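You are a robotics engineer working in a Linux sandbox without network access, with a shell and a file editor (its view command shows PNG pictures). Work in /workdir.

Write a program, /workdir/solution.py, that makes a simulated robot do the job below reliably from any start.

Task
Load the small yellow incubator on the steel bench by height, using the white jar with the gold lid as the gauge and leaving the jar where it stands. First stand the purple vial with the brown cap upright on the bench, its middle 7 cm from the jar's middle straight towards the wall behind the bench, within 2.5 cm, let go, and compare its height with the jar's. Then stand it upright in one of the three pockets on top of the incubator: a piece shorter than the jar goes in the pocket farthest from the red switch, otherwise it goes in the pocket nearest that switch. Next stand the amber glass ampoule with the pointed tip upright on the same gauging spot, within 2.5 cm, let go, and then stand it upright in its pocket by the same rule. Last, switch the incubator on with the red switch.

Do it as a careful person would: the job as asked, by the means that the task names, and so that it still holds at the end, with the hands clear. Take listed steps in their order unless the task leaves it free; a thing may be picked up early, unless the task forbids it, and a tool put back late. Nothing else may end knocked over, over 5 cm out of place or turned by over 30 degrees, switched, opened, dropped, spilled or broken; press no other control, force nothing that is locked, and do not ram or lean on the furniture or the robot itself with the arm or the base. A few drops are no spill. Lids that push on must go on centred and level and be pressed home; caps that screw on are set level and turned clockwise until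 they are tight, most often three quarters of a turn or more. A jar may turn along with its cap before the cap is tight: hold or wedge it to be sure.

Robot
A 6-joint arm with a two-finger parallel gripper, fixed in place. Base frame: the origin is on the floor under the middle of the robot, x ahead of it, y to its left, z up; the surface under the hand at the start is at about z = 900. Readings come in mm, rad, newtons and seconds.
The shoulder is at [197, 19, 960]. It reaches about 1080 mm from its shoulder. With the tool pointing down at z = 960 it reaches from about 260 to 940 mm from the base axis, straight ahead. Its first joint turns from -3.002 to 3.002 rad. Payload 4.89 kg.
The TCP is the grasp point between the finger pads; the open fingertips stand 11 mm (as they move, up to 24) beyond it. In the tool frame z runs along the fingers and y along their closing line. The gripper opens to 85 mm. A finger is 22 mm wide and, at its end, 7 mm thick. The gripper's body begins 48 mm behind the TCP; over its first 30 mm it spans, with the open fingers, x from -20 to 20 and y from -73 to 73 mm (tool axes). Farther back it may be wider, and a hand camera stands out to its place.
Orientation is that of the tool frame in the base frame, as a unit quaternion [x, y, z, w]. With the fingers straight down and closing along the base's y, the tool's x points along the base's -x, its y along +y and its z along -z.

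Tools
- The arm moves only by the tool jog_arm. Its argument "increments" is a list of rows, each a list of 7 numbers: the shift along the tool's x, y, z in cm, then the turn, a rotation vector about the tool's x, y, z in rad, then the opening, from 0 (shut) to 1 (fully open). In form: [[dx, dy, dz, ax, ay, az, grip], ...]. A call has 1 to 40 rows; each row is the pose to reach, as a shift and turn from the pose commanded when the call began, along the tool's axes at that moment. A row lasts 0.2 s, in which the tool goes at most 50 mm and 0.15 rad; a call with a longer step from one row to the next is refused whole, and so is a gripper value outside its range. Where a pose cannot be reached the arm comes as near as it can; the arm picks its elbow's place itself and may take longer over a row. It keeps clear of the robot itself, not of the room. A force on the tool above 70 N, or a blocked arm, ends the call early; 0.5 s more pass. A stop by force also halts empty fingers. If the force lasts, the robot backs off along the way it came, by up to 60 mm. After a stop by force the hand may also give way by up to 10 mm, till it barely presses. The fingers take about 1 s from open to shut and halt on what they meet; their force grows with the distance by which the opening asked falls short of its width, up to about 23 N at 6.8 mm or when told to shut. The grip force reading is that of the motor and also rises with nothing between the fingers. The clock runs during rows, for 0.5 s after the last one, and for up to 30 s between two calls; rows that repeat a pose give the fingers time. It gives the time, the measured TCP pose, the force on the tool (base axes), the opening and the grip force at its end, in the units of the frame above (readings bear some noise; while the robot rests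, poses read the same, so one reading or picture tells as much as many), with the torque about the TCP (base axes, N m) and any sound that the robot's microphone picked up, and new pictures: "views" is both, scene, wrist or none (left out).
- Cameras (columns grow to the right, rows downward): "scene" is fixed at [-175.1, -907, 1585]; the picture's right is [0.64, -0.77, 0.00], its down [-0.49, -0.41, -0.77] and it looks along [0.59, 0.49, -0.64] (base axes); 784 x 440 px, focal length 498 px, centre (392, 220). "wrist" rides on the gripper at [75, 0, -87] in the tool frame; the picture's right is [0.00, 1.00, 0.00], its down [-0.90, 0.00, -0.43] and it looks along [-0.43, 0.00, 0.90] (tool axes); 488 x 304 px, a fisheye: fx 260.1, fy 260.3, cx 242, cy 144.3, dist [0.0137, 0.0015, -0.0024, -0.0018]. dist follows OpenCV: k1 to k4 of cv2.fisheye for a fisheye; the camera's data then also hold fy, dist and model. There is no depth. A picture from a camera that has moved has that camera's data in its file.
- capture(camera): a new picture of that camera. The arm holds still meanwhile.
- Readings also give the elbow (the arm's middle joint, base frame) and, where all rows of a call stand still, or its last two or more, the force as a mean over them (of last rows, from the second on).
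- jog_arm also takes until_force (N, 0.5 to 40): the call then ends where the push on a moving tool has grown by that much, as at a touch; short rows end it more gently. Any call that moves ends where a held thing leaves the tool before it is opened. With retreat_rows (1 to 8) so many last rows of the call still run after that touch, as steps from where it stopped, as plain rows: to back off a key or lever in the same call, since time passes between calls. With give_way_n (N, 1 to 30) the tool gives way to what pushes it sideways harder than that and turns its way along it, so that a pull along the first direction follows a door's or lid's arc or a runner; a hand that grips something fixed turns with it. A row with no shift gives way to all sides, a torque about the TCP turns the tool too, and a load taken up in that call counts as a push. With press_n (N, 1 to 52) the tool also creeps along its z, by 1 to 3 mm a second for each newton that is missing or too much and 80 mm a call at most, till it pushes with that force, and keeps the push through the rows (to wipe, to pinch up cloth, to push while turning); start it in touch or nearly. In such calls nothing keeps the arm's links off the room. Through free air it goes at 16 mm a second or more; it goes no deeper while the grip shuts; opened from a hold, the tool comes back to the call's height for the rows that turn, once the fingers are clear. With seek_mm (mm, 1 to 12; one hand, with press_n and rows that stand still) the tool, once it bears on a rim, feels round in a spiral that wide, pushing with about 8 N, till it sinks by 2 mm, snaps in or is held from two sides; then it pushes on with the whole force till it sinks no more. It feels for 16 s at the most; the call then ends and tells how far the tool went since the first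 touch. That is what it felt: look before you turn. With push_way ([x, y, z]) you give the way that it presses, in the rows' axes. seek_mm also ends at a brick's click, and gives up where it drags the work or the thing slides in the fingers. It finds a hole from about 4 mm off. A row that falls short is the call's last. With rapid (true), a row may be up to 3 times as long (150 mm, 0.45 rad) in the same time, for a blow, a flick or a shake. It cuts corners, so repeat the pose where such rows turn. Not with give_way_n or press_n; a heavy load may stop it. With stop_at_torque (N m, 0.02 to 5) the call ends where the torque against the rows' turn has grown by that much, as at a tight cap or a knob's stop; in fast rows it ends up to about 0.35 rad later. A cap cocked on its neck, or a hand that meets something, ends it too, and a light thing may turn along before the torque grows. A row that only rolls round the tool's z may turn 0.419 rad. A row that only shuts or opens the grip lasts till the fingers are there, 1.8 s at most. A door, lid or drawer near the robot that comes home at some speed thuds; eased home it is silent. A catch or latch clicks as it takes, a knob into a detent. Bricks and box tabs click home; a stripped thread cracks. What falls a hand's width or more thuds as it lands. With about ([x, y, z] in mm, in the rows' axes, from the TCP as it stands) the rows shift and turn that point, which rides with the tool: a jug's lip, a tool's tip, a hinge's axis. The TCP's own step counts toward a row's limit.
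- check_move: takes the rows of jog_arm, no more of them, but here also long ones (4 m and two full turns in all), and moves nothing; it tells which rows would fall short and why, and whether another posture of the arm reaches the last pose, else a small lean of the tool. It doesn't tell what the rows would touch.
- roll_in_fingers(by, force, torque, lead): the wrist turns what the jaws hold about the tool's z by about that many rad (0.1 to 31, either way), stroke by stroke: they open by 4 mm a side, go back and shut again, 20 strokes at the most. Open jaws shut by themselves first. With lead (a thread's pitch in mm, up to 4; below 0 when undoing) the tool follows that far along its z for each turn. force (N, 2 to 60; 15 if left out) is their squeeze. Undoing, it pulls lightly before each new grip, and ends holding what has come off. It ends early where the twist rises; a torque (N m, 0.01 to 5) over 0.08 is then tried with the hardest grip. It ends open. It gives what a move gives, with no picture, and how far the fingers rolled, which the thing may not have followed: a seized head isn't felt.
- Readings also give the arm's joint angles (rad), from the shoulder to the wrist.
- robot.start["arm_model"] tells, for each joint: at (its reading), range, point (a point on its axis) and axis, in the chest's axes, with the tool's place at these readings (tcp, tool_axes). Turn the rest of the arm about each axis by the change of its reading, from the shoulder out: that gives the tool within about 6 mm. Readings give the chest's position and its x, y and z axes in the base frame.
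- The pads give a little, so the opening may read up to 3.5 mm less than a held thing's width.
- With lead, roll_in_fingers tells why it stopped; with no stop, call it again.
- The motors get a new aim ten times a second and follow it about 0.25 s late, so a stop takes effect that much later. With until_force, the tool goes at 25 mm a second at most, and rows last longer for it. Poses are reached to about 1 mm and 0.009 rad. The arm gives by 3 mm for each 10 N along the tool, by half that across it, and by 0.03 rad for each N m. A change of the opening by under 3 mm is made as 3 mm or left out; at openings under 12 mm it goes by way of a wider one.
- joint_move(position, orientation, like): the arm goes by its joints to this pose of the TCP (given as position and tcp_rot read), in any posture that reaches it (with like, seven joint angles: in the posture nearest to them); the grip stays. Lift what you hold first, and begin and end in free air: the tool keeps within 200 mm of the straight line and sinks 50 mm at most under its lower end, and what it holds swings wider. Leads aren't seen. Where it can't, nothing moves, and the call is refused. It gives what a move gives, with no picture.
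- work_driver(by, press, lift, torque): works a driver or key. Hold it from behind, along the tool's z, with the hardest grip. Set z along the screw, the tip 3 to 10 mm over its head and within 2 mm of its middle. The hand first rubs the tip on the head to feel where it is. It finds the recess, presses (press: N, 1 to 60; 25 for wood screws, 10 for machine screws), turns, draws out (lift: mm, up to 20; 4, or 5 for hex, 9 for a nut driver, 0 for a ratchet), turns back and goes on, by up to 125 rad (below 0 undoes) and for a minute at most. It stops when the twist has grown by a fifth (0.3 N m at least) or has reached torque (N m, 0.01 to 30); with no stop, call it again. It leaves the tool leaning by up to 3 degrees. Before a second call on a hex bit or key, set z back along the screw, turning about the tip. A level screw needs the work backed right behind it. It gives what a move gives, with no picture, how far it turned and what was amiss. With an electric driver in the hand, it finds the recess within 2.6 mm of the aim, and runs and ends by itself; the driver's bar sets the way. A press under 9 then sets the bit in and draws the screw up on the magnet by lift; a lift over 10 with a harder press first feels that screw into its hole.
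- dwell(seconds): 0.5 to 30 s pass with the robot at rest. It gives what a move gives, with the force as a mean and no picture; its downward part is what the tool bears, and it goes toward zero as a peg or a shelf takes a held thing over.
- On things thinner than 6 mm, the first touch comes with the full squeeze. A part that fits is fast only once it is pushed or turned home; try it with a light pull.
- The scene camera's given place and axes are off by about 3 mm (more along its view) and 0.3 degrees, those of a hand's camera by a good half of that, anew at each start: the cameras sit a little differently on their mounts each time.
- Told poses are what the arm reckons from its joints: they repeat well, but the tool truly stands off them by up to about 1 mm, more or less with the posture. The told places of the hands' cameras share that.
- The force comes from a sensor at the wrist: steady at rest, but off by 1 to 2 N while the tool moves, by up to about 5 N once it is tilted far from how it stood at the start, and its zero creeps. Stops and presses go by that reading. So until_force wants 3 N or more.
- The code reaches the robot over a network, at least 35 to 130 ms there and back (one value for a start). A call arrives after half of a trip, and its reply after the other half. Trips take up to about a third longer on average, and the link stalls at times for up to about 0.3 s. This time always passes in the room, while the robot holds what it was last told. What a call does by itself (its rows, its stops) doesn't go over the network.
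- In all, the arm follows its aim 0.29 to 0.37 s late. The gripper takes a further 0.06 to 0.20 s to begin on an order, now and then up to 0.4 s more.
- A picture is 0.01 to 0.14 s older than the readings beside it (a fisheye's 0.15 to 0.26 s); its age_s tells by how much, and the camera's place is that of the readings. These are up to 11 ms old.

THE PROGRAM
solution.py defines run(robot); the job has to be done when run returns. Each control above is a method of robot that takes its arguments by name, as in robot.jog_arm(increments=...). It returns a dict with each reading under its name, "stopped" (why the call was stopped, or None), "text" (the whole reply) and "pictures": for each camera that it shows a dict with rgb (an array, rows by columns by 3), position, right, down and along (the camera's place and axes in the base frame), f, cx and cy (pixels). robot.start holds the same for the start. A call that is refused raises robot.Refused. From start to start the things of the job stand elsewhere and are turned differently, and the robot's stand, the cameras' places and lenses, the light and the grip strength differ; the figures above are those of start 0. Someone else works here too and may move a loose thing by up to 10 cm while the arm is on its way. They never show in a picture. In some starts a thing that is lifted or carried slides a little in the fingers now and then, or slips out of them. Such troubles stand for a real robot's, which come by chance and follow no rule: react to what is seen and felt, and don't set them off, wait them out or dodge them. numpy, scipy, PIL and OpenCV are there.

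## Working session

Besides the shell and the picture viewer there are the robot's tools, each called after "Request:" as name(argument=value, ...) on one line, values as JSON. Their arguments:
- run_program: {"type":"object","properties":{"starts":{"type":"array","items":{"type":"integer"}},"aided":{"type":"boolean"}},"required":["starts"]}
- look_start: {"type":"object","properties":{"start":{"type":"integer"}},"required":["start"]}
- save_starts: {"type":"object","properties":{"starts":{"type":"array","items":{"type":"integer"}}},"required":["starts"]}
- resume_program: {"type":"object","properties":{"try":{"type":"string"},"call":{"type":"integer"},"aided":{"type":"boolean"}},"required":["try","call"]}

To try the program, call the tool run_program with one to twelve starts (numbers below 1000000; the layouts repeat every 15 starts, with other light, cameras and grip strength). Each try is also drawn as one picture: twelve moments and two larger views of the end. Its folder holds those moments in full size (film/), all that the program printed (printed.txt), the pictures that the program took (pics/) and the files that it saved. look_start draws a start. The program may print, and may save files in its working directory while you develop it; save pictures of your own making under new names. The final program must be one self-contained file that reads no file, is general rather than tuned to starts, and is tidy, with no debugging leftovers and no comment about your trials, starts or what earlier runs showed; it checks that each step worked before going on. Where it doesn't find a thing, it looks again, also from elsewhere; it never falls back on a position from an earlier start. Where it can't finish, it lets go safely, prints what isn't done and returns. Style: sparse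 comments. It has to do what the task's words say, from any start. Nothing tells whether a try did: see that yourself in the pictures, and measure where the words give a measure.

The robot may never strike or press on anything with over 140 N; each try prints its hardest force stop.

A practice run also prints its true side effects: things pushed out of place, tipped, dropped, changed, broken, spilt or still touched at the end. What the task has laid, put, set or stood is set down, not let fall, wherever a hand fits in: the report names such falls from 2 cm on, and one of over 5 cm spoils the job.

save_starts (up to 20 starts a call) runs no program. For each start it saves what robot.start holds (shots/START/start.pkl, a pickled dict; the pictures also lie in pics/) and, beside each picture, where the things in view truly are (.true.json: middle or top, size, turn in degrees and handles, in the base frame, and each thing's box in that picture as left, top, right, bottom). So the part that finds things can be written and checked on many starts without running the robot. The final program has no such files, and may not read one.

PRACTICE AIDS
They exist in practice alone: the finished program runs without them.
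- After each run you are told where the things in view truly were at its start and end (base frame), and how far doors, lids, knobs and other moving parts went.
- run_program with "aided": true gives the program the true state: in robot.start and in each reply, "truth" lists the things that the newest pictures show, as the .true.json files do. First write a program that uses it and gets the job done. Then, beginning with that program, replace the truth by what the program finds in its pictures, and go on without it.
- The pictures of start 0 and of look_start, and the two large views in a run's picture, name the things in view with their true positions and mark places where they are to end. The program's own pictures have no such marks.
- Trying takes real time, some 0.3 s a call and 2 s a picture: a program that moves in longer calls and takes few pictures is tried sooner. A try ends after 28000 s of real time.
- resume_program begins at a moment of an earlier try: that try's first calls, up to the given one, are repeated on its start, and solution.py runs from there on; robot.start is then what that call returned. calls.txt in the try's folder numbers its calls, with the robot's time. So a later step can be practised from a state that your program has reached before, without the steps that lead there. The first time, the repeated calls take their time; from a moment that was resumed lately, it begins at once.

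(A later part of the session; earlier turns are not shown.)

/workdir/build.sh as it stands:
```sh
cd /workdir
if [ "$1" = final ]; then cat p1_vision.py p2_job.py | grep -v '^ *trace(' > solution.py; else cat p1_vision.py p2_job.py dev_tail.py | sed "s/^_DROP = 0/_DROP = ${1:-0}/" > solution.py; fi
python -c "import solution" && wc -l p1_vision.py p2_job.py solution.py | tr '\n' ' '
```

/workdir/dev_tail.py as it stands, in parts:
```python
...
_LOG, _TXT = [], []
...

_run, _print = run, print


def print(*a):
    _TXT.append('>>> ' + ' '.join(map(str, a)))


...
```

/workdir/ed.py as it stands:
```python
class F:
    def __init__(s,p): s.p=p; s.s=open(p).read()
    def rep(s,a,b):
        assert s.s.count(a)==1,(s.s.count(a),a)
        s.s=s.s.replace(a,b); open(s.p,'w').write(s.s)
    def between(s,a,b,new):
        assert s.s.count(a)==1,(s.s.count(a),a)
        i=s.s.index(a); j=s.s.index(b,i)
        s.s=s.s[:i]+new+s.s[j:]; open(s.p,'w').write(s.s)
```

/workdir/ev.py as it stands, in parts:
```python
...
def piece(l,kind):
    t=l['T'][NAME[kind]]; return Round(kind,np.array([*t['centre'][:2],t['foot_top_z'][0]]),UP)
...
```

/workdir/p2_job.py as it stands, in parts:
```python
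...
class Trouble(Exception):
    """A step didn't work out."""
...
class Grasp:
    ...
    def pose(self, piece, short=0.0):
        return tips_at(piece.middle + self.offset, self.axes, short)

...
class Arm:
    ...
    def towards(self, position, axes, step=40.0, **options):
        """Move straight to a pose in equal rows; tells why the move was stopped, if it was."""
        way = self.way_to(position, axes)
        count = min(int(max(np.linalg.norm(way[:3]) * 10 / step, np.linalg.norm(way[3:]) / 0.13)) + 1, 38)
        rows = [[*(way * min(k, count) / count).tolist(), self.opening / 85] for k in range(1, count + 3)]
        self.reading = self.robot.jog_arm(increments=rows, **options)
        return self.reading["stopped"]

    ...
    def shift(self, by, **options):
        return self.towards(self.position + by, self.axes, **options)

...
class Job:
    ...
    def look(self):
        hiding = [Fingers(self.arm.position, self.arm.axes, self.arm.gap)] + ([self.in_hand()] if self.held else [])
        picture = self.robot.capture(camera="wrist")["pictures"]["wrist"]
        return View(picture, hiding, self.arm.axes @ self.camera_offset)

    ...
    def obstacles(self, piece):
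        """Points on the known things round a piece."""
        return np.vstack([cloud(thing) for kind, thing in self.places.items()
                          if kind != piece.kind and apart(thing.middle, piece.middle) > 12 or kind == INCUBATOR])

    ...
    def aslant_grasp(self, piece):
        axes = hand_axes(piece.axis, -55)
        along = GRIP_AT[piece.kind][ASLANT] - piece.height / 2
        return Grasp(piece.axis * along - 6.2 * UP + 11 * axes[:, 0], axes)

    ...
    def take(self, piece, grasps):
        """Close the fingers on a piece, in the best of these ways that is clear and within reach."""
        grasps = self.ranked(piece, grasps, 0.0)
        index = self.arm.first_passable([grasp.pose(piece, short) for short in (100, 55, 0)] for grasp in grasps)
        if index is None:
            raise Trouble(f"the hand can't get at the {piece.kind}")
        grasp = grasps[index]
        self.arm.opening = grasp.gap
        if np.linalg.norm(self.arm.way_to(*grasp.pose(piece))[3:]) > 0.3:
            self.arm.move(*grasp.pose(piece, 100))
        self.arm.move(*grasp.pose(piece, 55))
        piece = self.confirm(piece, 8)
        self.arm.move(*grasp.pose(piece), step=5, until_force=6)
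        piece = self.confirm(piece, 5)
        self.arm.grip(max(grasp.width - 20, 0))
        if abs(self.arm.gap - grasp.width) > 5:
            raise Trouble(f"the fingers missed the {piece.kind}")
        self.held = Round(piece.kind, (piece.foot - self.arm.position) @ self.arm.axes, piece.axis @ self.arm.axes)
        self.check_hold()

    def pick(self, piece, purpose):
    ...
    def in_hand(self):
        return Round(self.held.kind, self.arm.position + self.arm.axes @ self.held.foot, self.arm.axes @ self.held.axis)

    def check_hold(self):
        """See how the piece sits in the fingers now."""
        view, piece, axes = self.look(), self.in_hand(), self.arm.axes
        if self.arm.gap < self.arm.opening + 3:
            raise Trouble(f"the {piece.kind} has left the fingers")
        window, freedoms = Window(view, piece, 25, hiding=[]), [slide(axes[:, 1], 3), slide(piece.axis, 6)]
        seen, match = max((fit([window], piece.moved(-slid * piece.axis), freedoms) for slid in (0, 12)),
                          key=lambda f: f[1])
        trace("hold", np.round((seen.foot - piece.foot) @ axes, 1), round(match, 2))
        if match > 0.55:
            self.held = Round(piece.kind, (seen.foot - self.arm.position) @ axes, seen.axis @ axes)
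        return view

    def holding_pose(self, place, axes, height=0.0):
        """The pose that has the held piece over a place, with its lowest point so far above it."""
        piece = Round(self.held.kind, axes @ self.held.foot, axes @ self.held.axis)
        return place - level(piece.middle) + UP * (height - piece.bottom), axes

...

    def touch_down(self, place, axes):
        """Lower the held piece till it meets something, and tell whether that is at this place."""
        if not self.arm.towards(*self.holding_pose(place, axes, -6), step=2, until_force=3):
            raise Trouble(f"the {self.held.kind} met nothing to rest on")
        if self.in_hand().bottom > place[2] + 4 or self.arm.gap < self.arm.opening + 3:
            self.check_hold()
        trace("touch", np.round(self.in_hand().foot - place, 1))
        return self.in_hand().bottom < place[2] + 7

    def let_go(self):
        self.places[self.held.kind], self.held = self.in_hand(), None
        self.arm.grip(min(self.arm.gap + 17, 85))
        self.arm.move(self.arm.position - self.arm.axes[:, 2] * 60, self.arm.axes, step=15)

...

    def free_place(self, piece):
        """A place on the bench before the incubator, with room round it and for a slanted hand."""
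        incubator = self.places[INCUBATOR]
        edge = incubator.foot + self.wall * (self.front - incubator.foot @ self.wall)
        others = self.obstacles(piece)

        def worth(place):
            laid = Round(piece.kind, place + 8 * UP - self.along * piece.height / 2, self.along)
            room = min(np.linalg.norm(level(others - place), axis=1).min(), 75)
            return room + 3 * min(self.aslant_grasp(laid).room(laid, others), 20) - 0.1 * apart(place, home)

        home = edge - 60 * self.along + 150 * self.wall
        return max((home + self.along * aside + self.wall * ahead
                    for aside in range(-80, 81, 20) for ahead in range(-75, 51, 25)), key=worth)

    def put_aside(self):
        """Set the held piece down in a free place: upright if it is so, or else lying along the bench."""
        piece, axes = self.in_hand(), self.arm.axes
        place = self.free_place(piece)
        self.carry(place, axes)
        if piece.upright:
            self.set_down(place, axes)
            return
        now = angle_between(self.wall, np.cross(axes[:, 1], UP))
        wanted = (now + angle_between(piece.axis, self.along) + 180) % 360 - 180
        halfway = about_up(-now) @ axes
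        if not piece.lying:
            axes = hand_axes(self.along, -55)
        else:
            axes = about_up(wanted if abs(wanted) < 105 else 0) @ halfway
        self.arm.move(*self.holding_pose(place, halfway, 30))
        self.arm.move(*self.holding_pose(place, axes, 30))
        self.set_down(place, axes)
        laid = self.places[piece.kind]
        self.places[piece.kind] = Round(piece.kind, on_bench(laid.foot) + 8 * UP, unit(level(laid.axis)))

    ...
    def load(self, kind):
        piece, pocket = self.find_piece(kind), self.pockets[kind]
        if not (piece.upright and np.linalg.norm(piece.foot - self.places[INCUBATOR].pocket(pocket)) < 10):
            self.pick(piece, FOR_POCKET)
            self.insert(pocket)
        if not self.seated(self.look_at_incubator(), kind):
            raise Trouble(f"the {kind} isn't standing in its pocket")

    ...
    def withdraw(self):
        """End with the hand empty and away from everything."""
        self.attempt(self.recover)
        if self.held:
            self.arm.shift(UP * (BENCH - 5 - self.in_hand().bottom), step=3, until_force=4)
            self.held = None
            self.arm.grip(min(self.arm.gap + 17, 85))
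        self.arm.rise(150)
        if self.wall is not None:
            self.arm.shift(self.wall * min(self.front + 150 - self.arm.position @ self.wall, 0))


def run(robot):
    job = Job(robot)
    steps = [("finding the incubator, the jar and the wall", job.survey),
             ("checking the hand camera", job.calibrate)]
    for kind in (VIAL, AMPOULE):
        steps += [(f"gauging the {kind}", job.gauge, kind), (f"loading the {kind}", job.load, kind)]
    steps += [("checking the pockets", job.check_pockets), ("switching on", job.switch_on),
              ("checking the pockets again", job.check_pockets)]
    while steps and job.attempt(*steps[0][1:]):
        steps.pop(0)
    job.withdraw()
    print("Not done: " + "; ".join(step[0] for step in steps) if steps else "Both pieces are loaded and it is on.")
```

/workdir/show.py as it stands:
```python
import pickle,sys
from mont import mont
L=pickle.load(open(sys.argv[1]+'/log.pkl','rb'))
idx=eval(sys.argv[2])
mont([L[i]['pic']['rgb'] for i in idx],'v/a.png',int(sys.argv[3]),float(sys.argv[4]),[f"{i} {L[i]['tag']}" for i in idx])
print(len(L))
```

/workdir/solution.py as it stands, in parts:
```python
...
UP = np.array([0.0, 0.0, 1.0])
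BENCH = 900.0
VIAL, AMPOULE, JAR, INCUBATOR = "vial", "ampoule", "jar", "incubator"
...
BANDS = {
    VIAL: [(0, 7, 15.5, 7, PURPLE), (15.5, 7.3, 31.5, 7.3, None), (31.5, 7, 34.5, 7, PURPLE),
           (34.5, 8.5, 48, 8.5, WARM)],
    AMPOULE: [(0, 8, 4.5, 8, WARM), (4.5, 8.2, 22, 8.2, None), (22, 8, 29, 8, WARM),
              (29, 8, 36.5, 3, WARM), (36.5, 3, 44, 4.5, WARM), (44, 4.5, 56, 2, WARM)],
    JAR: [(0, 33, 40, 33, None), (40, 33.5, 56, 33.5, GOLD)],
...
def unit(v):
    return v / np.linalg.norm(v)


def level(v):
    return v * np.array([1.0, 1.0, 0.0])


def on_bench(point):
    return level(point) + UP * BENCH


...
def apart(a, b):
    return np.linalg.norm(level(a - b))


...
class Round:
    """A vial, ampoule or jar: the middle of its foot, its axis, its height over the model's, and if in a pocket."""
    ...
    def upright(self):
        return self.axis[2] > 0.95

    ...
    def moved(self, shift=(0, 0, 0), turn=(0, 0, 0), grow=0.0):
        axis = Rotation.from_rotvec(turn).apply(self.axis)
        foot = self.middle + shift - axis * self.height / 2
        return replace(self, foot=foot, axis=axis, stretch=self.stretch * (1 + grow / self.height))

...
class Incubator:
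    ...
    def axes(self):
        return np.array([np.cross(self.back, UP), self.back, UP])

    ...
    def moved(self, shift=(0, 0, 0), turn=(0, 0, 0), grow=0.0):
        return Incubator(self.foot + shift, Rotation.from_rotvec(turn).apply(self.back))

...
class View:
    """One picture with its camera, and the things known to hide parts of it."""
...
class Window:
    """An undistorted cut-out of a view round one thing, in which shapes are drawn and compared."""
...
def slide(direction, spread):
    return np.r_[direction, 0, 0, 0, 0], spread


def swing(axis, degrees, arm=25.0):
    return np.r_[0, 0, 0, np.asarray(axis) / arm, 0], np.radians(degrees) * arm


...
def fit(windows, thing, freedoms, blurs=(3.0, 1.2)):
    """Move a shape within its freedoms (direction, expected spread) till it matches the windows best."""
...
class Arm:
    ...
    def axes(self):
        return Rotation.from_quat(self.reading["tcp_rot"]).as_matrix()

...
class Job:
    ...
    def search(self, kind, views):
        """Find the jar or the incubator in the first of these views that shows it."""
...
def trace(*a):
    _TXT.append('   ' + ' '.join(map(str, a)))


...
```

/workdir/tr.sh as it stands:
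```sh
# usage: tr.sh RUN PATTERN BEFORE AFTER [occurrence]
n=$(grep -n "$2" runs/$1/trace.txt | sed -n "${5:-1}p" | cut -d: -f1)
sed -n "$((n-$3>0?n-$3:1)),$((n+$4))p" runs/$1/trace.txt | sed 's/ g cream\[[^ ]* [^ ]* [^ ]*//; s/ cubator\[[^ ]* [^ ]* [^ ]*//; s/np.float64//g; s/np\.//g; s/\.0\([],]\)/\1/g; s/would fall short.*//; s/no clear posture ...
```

```bash
cd /workdir && sh build.sh final >/dev/null; python show.py runs/023_start272 "[27,28,32,37]" 2 1.3; python - <<'E'
import pickle,glob,numpy as np
L=pickle.load(open('runs/023_start272/log.pkl','rb'))
print([t for t in L[28]['truth'] if 'vial' in t['name']])
# all changes of the held piece's place in the tool frame
for d in sorted(glob.glob('runs/0[12]*/log.pkl')):
    L=pickle.load(open(d,'rb')); prev=None
    for i,e in enumerate(L):
        if not e['tag'].endswith('check_hold') or not 8<e['gap']<22: prev=None; continue
        c=[(t,(np.array(t['centre'])-e['p'])@e['R']) for t in e['truth'] if t['name'] in('spore test vial','lifting ampoule')]
        c=[x for x in c if np.linalg.norm(x[1])<60]
        if not c: prev=None; continue
        t,q=min(c,key=lambda x:np.linalg.norm(x[1]))
        if prev is not None and 'take' not in e['tag'] and np.linalg.norm(q-prev[1])>2.8: print(d[5:-8],i,e['tag'][-40:],t['name'][-7:],np.round(prev[1],1),'->',np.round(q,1),prev[0].get('tilt'),t.get('tilt'))
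        prev=(t,q)
E
```

```text
57
[{'name': 'spore test vial', 'centre': [276.0, -609.0, 941.0], 'size': [17.0, 17.0, 48.0], 'yaw': 90.0, 'tilt': 8, 'foot_top_z': [915.0, 966.0]}]
015_start30 22 gauge/pick/stand_up/set_down/check_hold st vial [ 3.1 -0.3 32.9] -> [ 3.5  0.6 35.7] 87 3
015_start30 102 load/insert/carry/check_hold st vial [ 2.  -0.4 25.9] -> [ 3.1 -0.2 31.5] 1 8
017_start38 51 load/insert/carry/check_hold st vial [ 1.9 -0.5 26.8] -> [ 3.6 -0.3 31.1] 0 8
023_start272 28 load/insert/carry/check_hold st vial [ 1.6 -0.  25.4] -> [ 7.1  0.2 31.2] 0 8
```

View /workdir/v/a.png

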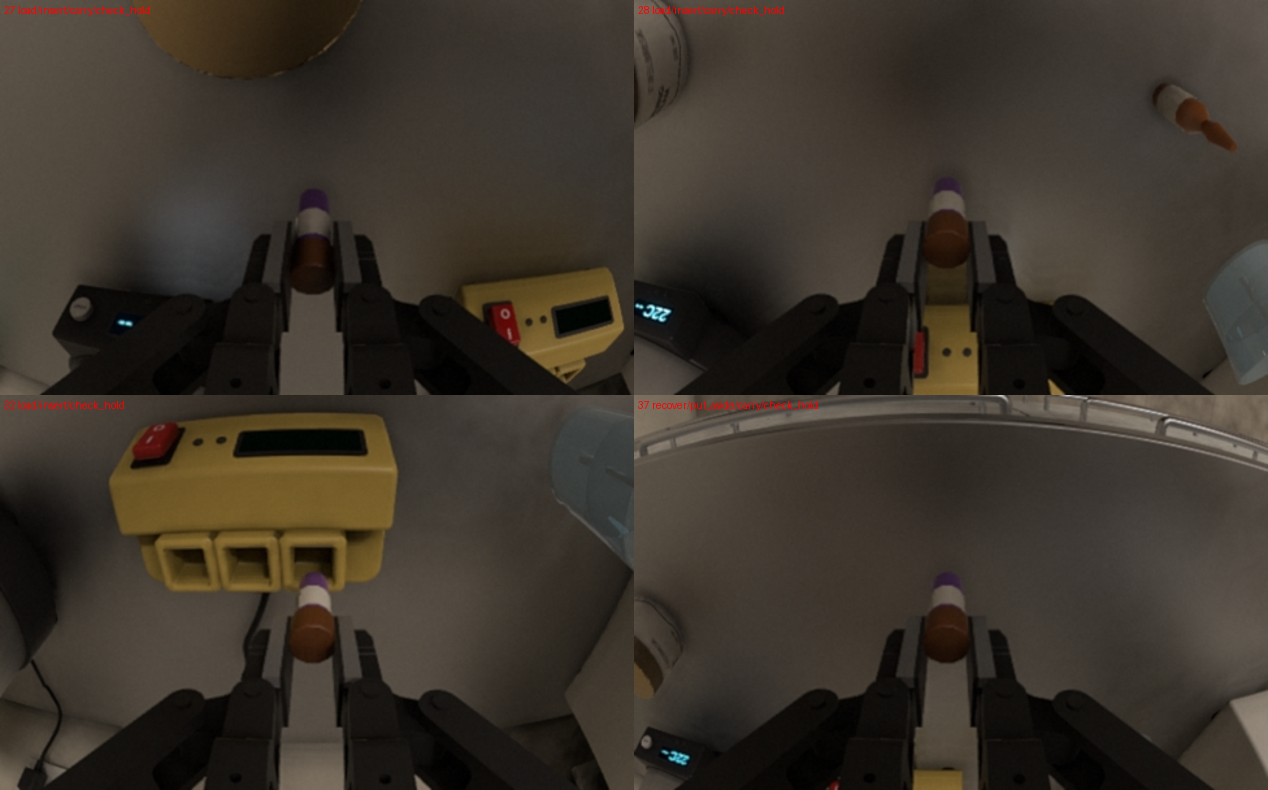

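```bash
cd /workdir && cat > ev8.py <<'E'
import sys,glob,pickle,re
from multiprocessing import Pool
from solution import *
cv2.setNumThreads(1)
NM={'spore test vial':VIAL,'lifting ampoule':AMPOULE}
def est(view,piece,axes,mode):
    window=Window(view,piece,25,hiding=[])
    side=np.cross(axes[:,1],piece.axis)
    if mode==0: fr=[slide(axes[:,1],3),slide(piece.axis,6)]
    else: fr=[slide(axes[:,1],3),slide(piece.axis,6),slide(side,mode),swing(axes[:,1],10)]
    return max((fit([window],piece.moved(-s*piece.axis),fr) for s in (0,12)),key=lambda f:f[1])
def one(d):
    L=pickle.load(open(d+'/log.pkl','rb')); out=[]
    m=re.search(r'calibrate \[([^\]]*)\]',open(d+'/trace.txt').read())
    if not m: return out
    off=np.array([float(x) for x in m.group(1).split()]); base=None; k=0
    for i,e in enumerate(L):
        if not e['tag'].endswith('check_hold') or not 8<e['gap']<22: continue
        c=[(t,(np.array(t['centre'])-e['p'])@e['R']) for t in e['truth'] if t['name'] in NM]
        c=[x for x in c if np.linalg.norm(x[1])<60]
        if not c: continue
        t,q=min(c,key=lambda x:np.linalg.norm(x[1])); kind=NM[t['name']]
        if 'take' in e['tag']: base=(q,UP@e['R']) if t['tilt']<3 else None
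        if base is None or t['tilt']>20: continue
        k+=1
        if t['tilt']<4 and k%3: continue
        R=e['R']; ax=R@base[1]; H=BANDS[kind][-1][2]
        prior=Round(kind,e['p']+R@base[0]-ax*H/2,ax)
        v=View(e['pic'],[],R@off); side=np.cross(R[:,1],ax); row=[]
        for mode in (0,5):
            s,mt=est(v,prior,R,mode); dd=s.middle-np.array(t['centre'])
            row+=[dd@side,dd@ax,np.degrees(np.arcsin(s.axis@side)),mt]
        out.append((d[5:],i,kind,t['tilt'],row))
    return out
if __name__=='__main__':
    R=sum(Pool().map(one,sorted(glob.glob('runs/01[5-7]*')+glob.glob('runs/023*'))),[])
    pickle.dump(R,open('ev8.pkl','wb')); np.set_printoptions(precision=1,suppress=True,linewidth=150)
    for kind in (VIAL,AMPOULE):
        A=np.array([r[4] for r in R if r[2]==kind and r[3]<4]); A[:,3::4]*=100
        print(kind,len(A),'cols: side,axis,tilt,match x2'); print(np.percentile(A,[0,5,25,50,75,95,100],axis=0))
    seen={}
    for r in R:
        if r[3]>=4 and seen.setdefault(r[0],0)<5: seen[r[0]]+=1; print(r[:4],np.array(r[4])*[1,1,1,100,1,1,1,100])
E
time python ev8.py
```

```text
vial 176 cols: side,axis,tilt,match x2
[[ -0.9  -0.2  -0.   33.7   4.1 -24.3 -34.1  41.7]
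 [ -0.7   0.4  -0.   51.1   5.5 -14.7  -6.8  59.9]
 [ -0.2   0.9  -0.   64.4   6.5  -7.2   1.9  73.8]
 [ -0.    1.4  -0.   73.3   7.4  -6.2   2.5  83.5]
 [  0.2   1.8   0.   78.2   8.9  -5.    3.3  87.2]
 [  0.7   2.8   0.   81.   16.3  -3.2   7.7  89.2]
 [  1.    4.2   0.   83.6  26.7   5.6  13.7  90.7]]
ampoule 146 cols: side,axis,tilt,match x2
[[ -1.1  -0.7  -0.   11.8   3.2 -17.2  -5.1  15.2]
 [ -0.5   0.4  -0.   36.2   4.2  -8.4  -0.8  43.1]
 [ -0.1   1.   -0.   55.2   6.3  -7.    1.   65. ]
 [  0.    1.6  -0.   67.6   7.7  -5.3   2.3  81.1]
 [  0.3   2.1   0.   79.    9.2  -4.1   3.7  86.6]
 [  0.7   3.    0.   82.3  11.4  -2.7   5.6  89.5]
 [  1.1   4.1   0.   85.   20.4  -1.4   6.3  90.8]]
('015_start30', 33, 'vial', 15) [  0.4  -0.2   0.   68.8  16.  -15.2   8.4  77.9]
('015_start30', 86, 'vial', 15) [-0.6  1.2 -0.  70.8  9.7 -8.8  4.6 77.9]
('015_start30', 102, 'vial', 8) [ 0.5 -1.6  0.  75.3  6.1 -6.3 -6.1 91.3]
('015_start30', 103, 'vial', 8) [ 0.5 -2.2 -0.  76.4  6.1 -7.  -5.8 91.4]
('015_start30', 104, 'vial', 8) [ 0.6 -1.7  0.  74.1  5.4 -4.7 -8.3 89.2]
('015_start31', 80, 'ampoule', 15) [ -0.4   2.1   0.   60.7  16.7 -12.7   7.6  73.4]
('017_start38', 51, 'vial', 8) [ 1.1 -2.3 -0.  75.1  5.8 -6.2 -6.8 90.7]
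('017_start38', 52, 'vial', 8) [ 1.3 -2.5 -0.  76.1  6.4 -6.9 -6.2 91.7]
('017_start38', 53, 'vial', 8) [ 1.1 -2.5 -0.  77.3  5.  -5.4 -6.6 91. ]
('017_start38', 54, 'vial', 8) [ 1.4 -1.9 -0.  75.9  5.8 -5.5 -7.  90.6]
('017_start38', 55, 'vial', 8) [ 1.6 -2.1 -0.  76.8  6.6 -6.6 -6.  91.8]
('023_start272', 28, 'vial', 8) [ 4.3 -5.6  0.  81.4  5.4 -5.5 -6.4 90.4]
('023_start272', 29, 'vial', 8) [ 4.2 -5.7  0.  82.4  3.8 -3.7 -7.1 91.6]
('023_start272', 30, 'vial', 8) [ 4.4 -5.7  0.  81.3  5.  -4.8 -6.8 90.5]
('023_start272', 31, 'vial', 8) [ 4.8 -5.1  0.  81.2  6.1 -5.2 -6.2 90.4]
('023_start272', 32, 'vial', 8) [ 4.  -6.2  0.  78.   5.2 -5.9 -7.3 87.7]
real	1m26.317s
user	2m29.642s
sys	0m0.887s
```

```bash
cd /workdir && python - <<'E'
import glob,re,numpy as np
def arr(s): return np.array([float(x) for x in re.findall(r'-?\d+\.?\d*',s)])
first,later=[],[]
for f in sorted(glob.glob('runs/01[3-7]*/trace.txt')+glob.glob('runs/023*/trace.txt')):
    T=open(f).read().split('\n')
    for a,b in zip(T,T[1:]):
        if b.startswith('   hold'):
            h=arr(b)
            if h[3]>0.55: (first if 'take/check' in a else later).append((round(float(np.hypot(h[0],h[2])),1),f[5:-10],a.split()[2][-36:],h[3]))
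for n,L in (('first',first),('later',later)):
    print(n,len(L),np.percentile([l[0] for l in L],[50,95,99]))
    for l in sorted(L)[-8:]: print('  ',l)
E
python - <<'E'
from ed import F
q=F('/workdir/p2_job.py')
q.rep('''        self.held = Round(piece.kind, (piece.foot - self.arm.position) @ self.arm.axes, piece.axis @ self.arm.axes)
        self.check_hold()
''','''        self.hold(piece)
        self.check_hold(tolerance=np.inf)
''')
q.between('    def check_hold(self):','    def holding_pose(self','''    def hold(self, piece):
        self.held = Round(piece.kind, (piece.foot - self.arm.position) @ self.arm.axes, piece.axis @ self.arm.axes)

    def check_hold(self, tolerance=4.5):
        """See how the piece sits in the fingers now; an upright one that has slid has to be taken anew."""
        view, piece, axes = self.look(), self.in_hand(), self.arm.axes
        if self.arm.gap < self.arm.opening + 3:
            raise Trouble(f"the {piece.kind} has left the fingers")
        window, freedoms = Window(view, piece, 25, hiding=[]), [slide(axes[:, 1], 3), slide(piece.axis, 6)]
        seen, match = max((fit([window], piece.moved(-slid * piece.axis), freedoms) for slid in (0, 12)),
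                          key=lambda f: f[1])
        trace("hold", np.round((seen.foot - piece.foot) @ axes, 1), round(match, 2))
        if match > 0.55:
            self.hold(seen)
            if piece.upright and abs((seen.foot - piece.foot) @ piece.axis) > tolerance:
                raise Trouble(f"the {piece.kind} has slid in the fingers")
        return view

''')
q.between('    def touch_down(self, place, axes):','    def let_go(self):','''    def touch_down(self, place, axes):
        """Lower the held piece till it meets something, and tell whether that is at this place."""
        if not self.arm.towards(*self.holding_pose(place, axes, -20), step=2, until_force=3):
            raise Trouble(f"the {self.held.kind} met nothing to rest on")
        trace("touch", np.round(self.in_hand().foot - place, 1))
        if self.in_hand().bottom < place[2] + 11 and self.arm.gap > self.arm.opening + 3:
            return True
        self.check_hold()
        return False

''')
q.between('    def free_place(self, piece):','    def put_aside(self):','''    def free_place(self, piece):
        """A place on the bench with room round it, and for a slanted hand unless the piece is upright."""
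        incubator, others = self.places[INCUBATOR], self.obstacles(piece)
        home = incubator.foot + self.wall * (self.front + 150 - incubator.foot @ self.wall) - 60 * self.along

        def room(place):
            return np.linalg.norm(level(others - place), axis=1).min()

        def worth(place):
            laid = Round(piece.kind, place + 8 * UP - self.along * piece.height / 2, self.along)
            hand_room = self.aslant_grasp(laid).room(laid, others)
            return min(room(place), 75) + 3 * min(hand_room, 20) - 0.1 * apart(place, home)

        if piece.upright and room(piece.middle) > 52:
            return on_bench(piece.middle)
        return max((home + self.along * aside + self.wall * ahead
                    for aside in range(-80, 81, 20) for ahead in range(-75, 51, 25)), key=worth)

''')
q.rep('self.arm.shift(UP * (BENCH - 5 - self.in_hand().bottom), step=3, until_force=4)','self.arm.shift(UP * (BENCH - 20 - self.in_hand().bottom), step=3, until_force=4)')
d=F('/workdir/dev_tail.py')
d.rep('''_run, _print = run, print
''','''_SLIDE = 0
_take = Job.take
_G = {}


def _slid_take(self, piece, grasps):
    g = _G.setdefault('g', np.random.default_rng(int(self.robot.start['pictures']['scene']['rgb'].sum()) + 1))
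    if not (piece.upright and _G.setdefault('n', _SLIDE) > 0 and g.random() < 0.6):
        return _take(self, piece, grasps)
    _G['n'] -= 1
    up, side, tilt = g.uniform(3, 8), g.uniform(-5, 5), g.choice([-8, 8])
    turn = Rotation.from_rotvec([0, np.radians(tilt), 0]).as_matrix()
    odd = [replace(x, offset=x.offset + UP * up + unit(level(x.axes[:, 0])) * side, axes=x.axes @ turn) for x in grasps]
    try:
        _take(self, piece, odd)
    except Trouble:
        raise
    x = min(zip(odd, grasps), key=lambda p: np.linalg.norm(p[0].axes - self.arm.axes))[1]
    position, axes = x.pose(piece)
    self.held = Round(piece.kind, (piece.foot - position) @ axes, piece.axis @ axes)
    _TXT.append(f">>> emulated slide of the {piece.kind}: {up:.1f} down, {side:.1f} aside, {tilt} deg")
    self.arm.shift(UP * 10)


Job.take = _slid_take
_run, _print = run, print
''')
d.rep('''def run(robot):
    try:''','''def run(robot):
    _G.clear()
    try:''')
E
sed -i 's/| sed "s\/^_DROP = 0\/_DROP = ${1:-0}\/"/| sed "s\/^_DROP = 0\/_DROP = ${1:-0}\/; s\/^_SLIDE = 0\/_SLIDE = ${2:-0}\/"/' build.sh; cat build.sh; sh build.sh; grep -n "^_SLIDE\|^_DROP" solution.py
```

```text
first 209 [0.6   1.36  1.784]
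   (1.6, '015_start25', 'load/pick/take/check_hold', np.float64(0.7))
   (1.6, '015_start28', 'load/pick/take/check_hold', np.float64(0.57))
   (1.6, '016_start34', 'load/pick/take/check_hold', np.float64(0.79))
   (1.6, '023_start235', 'load/pick/take/check_hold', np.float64(0.7))
   (1.6, '023_start267', 'load/pick/take/check_hold', np.float64(0.68))
   (1.8, '015_start29', 'load/pick/take/check_hold', np.float64(0.57))
   (1.8, '015_start29', 'load/pick/take/check_hold', np.float64(0.72))
   (2.0, '017_start40', 'load/pick/stand_up/take/check_hold', np.float64(0.71))
later 1042 [0.3   0.9   1.359]
   (2.0, '015_start30', 'gauge/carry/check_hold', np.float64(0.71))
   (2.4, '015_start30', 'load/insert/check_hold', np.float64(0.82))
   (2.5, '017_start40', '/stand_up/put_aside/carry/check_hold', np.float64(0.77))
   (3.3, '015_start25', 'gauge/set_down/check_hold', np.float64(0.7))
   (3.5, '015_start30', 'gauge/carry/check_hold', np.float64(0.73))
   (8.1, '017_start38', 'load/insert/carry/check_hold', np.float64(0.78))
   (8.2, '015_start30', 'load/insert/carry/check_hold', np.float64(0.79))
   (13.2, '023_start272', 'load/insert/carry/check_hold', np.float64(0.83))
cd /workdir
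if [ "$1" = final ]; then cat p1_vision.py p2_job.py | grep -v '^ *trace(' > solution.py; else cat p1_vision.py p2_job.py dev_tail.py | sed "s/^_DROP = 0/_DROP = ${1:-0}/; s/^_SLIDE = 0/_SLIDE = ${2:-0}/" > solution.py; fi
python -c "import solution" && wc -l p1_vision.py p2_job.py solution.py | tr '\n' ' '
   474 p1_vision.py    720 p2_job.py   1308 solution.py   2502 total 1198:_DROP = 0
1268:_SLIDE = 0
```

Request:
run_program(starts=[272], aided=true)

```text
start 272: the program ran to its end; ended at 449 s after 303 calls; force stops 0; side effects: none; picture: runs/024_start272/film.png
truly, at the start (base frame, mm): spore test vial middle [387.0, -367.0, 924.0], turned 116.0 degrees; sterilizing bench top top [523.0, -226.0, 900.0], turned -135.0 degrees; test incubator left pocket top [441.0, -690.0, 945.0], turned -135.0 degrees; lifting ampoule middle [325.0, -501.0, 928.0], turned 108.0 degrees; test incubator right pocket top [393.0, -738.0, 945.0], turned -135.0 degrees; test incubator power switch middle [335.0, -703.0, 942.0], turned to -7.0 degrees (shut -7.0, open 7.0); steam sterilizer program dial middle [584.0, -301.0, 1050.0], turned to 0.0 degrees (shut 0.0, open 60.0); steam sterilizer dip tube middle [552.0, -495.0, 1034.0], slid to -0.0 (shut 0.0, open 110.0); steam sterilizer door bolt middle [652.0, -235.0, 1135.0], slid to 0.0 (shut 0.0, open 30.0); steam sterilizer start button middle [592.0, -309.0, 960.0], slid to -0.0 (shut 0.0, open 3.0); sterilizer feed cup middle [552.0, -495.0, 945.0], turned 135.0 degrees; steam sterilizer middle [789.0, -371.0, 1045.0], turned -135.0 degrees; steam sterilizer door middle [750.0, -167.0, 1051.0], turned to 0.0 degrees (shut 0.0, open 105.0); test incubator middle [401.0, -698.0, 933.0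], turned -135.0 degrees
truly, at the end (base frame, mm): spore test vial middle [442.0, -690.0, 969.0], turned -95.0 degrees; sterilizing bench top top [523.0, -226.0, 900.0], turned -135.0 degrees; test incubator left pocket top [441.0, -690.0, 945.0], turned -135.0 degrees; lifting ampoule middle [392.0, -738.0, 973.0], turned 91.0 degrees; test incubator right pocket top [393.0, -738.0, 945.0], turned -135.0 degrees; test incubator power switch middle [336.0, -703.0, 942.0], turned to 7.0 degrees (shut -7.0, open 7.0); lid of the jar of firming cream middle [106.0, -672.0, 948.0], turned 135.0 degrees; jar of firming cream middle [106.0, -672.0, 925.0], turned 135.0 degrees; test incubator middle [401.0, -698.0, 933.0], turned -135.0 degrees; steam sterilizer dip tube middle [552.0, -495.0, 1034.0], slid to -0.0 (shut 0.0, open 110.0); sterilizer feed cup middle [552.0, -495.0, 945.0], turned 135.0 degrees; water still start button middle [133.0, -908.0, 935.0], slid to -0.0 (shut 0.0, open 3.0); water still lid middle [231.0, -956.0, 1140.0], turned to -0.0 degrees (shut 0.0, open 100.0); water still middle [230.0, -951.0, 1005.0], turned -135.0 degrees; steam sterilizer start button middle [592.0, -309.0, 960.0], slid to -0.0 (shut 0.0, open 3.0); test incubator cord middle [529.0, -853.0, 920.0]
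truly, parts that move: test incubator power switch turns from -7 (shut) to 7 (open) degrees: -7 at the start, -7 to 7 on the way, 7 at the end; steam sterilizer program dial turns from 0 (shut) to 60 (open) degrees: 0 at the start, 0 to 0 on the way, 0 at the end; steam sterilizer dip tube slides from 0 (shut) to 110 (open) mm: -0 at the start, -0 to -0 on the way, -0 at the end; steam sterilizer door bolt slides from 0 (shut) to 30 (open) mm: 0 at the start, 0 to 0 on the way, 0 at the end; steam sterilizer start button slides from 0 (shut) to 3 (open) mm: -0 at the start, -0 to -0 on the way, -0 at the end; steam sterilizer door turns from 0 (shut) to 105 (open) degrees: 0 at the start, 0 to 0 on the way, 0 at the end; sterilizing bench fourth stack top drawer slides from 0 (shut) to 359 (open) mm: 0 at the start, 0 to 0 on the way, 0 at the end; water still lid turns from 0 (shut) to 100 (open) degrees: -0 at the start, -0 to -0 on the way, -0 at the end
>>> Setback: stopped in row 8: the held thing left the tool
>>> Setback: stopped in row 4: the held thing left the tool
>>> The vial measures 47.9 mm, the jar 55.0 mm.
>>> The ampoule measures 55.8 mm, the jar 55.1 mm.
>>> Both pieces are loaded and it is on.
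```

```bash
cd /workdir && sh build.sh 0 3; grep -n "^_SLIDE\|^_DROP" solution.py; sh tr.sh 024_start272 "left the tool;" 3 14 | cut -c1-150
```

```text
   474 p1_vision.py    720 p2_job.py   1308 solution.py   2502 total 1198:_DROP = 0
1268:_SLIDE = 3
   sighting jar [ 108. -673.  900.] 0.33
   pieces []
   leg [ 217. -608.  900.] 60 22.0
c34 t44 gauge/carry [216, -598.5, 972.2] F[0.1, -0.5, -0.8] gap 0.0 26.5 stopped in row 8: the held thing left the tool; the commanded pose is now the
>>> Setback: stopped in row 8: the held thing left the tool
c35 t46 recover [216.1, -598.8, 1052.5] F[0.1, -0.2, -1.1] gap 0.0 26.0  
   ranked [((58.0), (97.2), 0.1, 42), ((63.9), (99.1), 0.4, 42)]
c37 t49 gauge/find_piece/look_at/travel [191, -577.2, 1044.1] F[-0.2, -0.8, -0.2] gap 42.0 0.0  
c38 pic14 gauge/find_piece/look_at st vial[216, -530, 908]/87 ampoule[325, -501, 928]/0
   pieces [('ampoule', [326, -501, 928], 1, 0.81), ('vial', [217, -529, 908], 0, 0.86)]
   ranked [((57.2), (96.9), 0.1, 42), ((61.6), (98.2), 0.4, 42)]
c40 t52 gauge/find_piece/look_at/travel [190.1, -502.9, 1042.9] F[-0.9, -1, 0.5] gap 42.0 0.0  
c41 pic15 gauge/find_piece/look_at st vial[216, -530, 908]/87 ampoule[325, -501, 928]/0
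   pieces [('ampoule', [326, -501, 928], 1, 0.81), ('vial', [217, -529, 908], 0, 0.83)]
   ranked [((45.8), (100.4), 1.2, 42), ((52.3), (100.4), 2.3, 29)]
c43 t56 gauge/pick/stand_up/_slid_take/take [210.7, -518.5, 1026] F[-0.3, 0.6, 0.2] gap 42.0 0.0  
c44 t57 gauge/pick/stand_up/_slid_take/take [210.6, -519.1, 981.2] F[-0.4, 0, 0.3] gap 42.0 0.0  
c45 pic16 gauge/pick/stand_up/_slid_take/take/confirm st vial[216, -530, 908]/87 ampoule[325, -501, 928]/0
```

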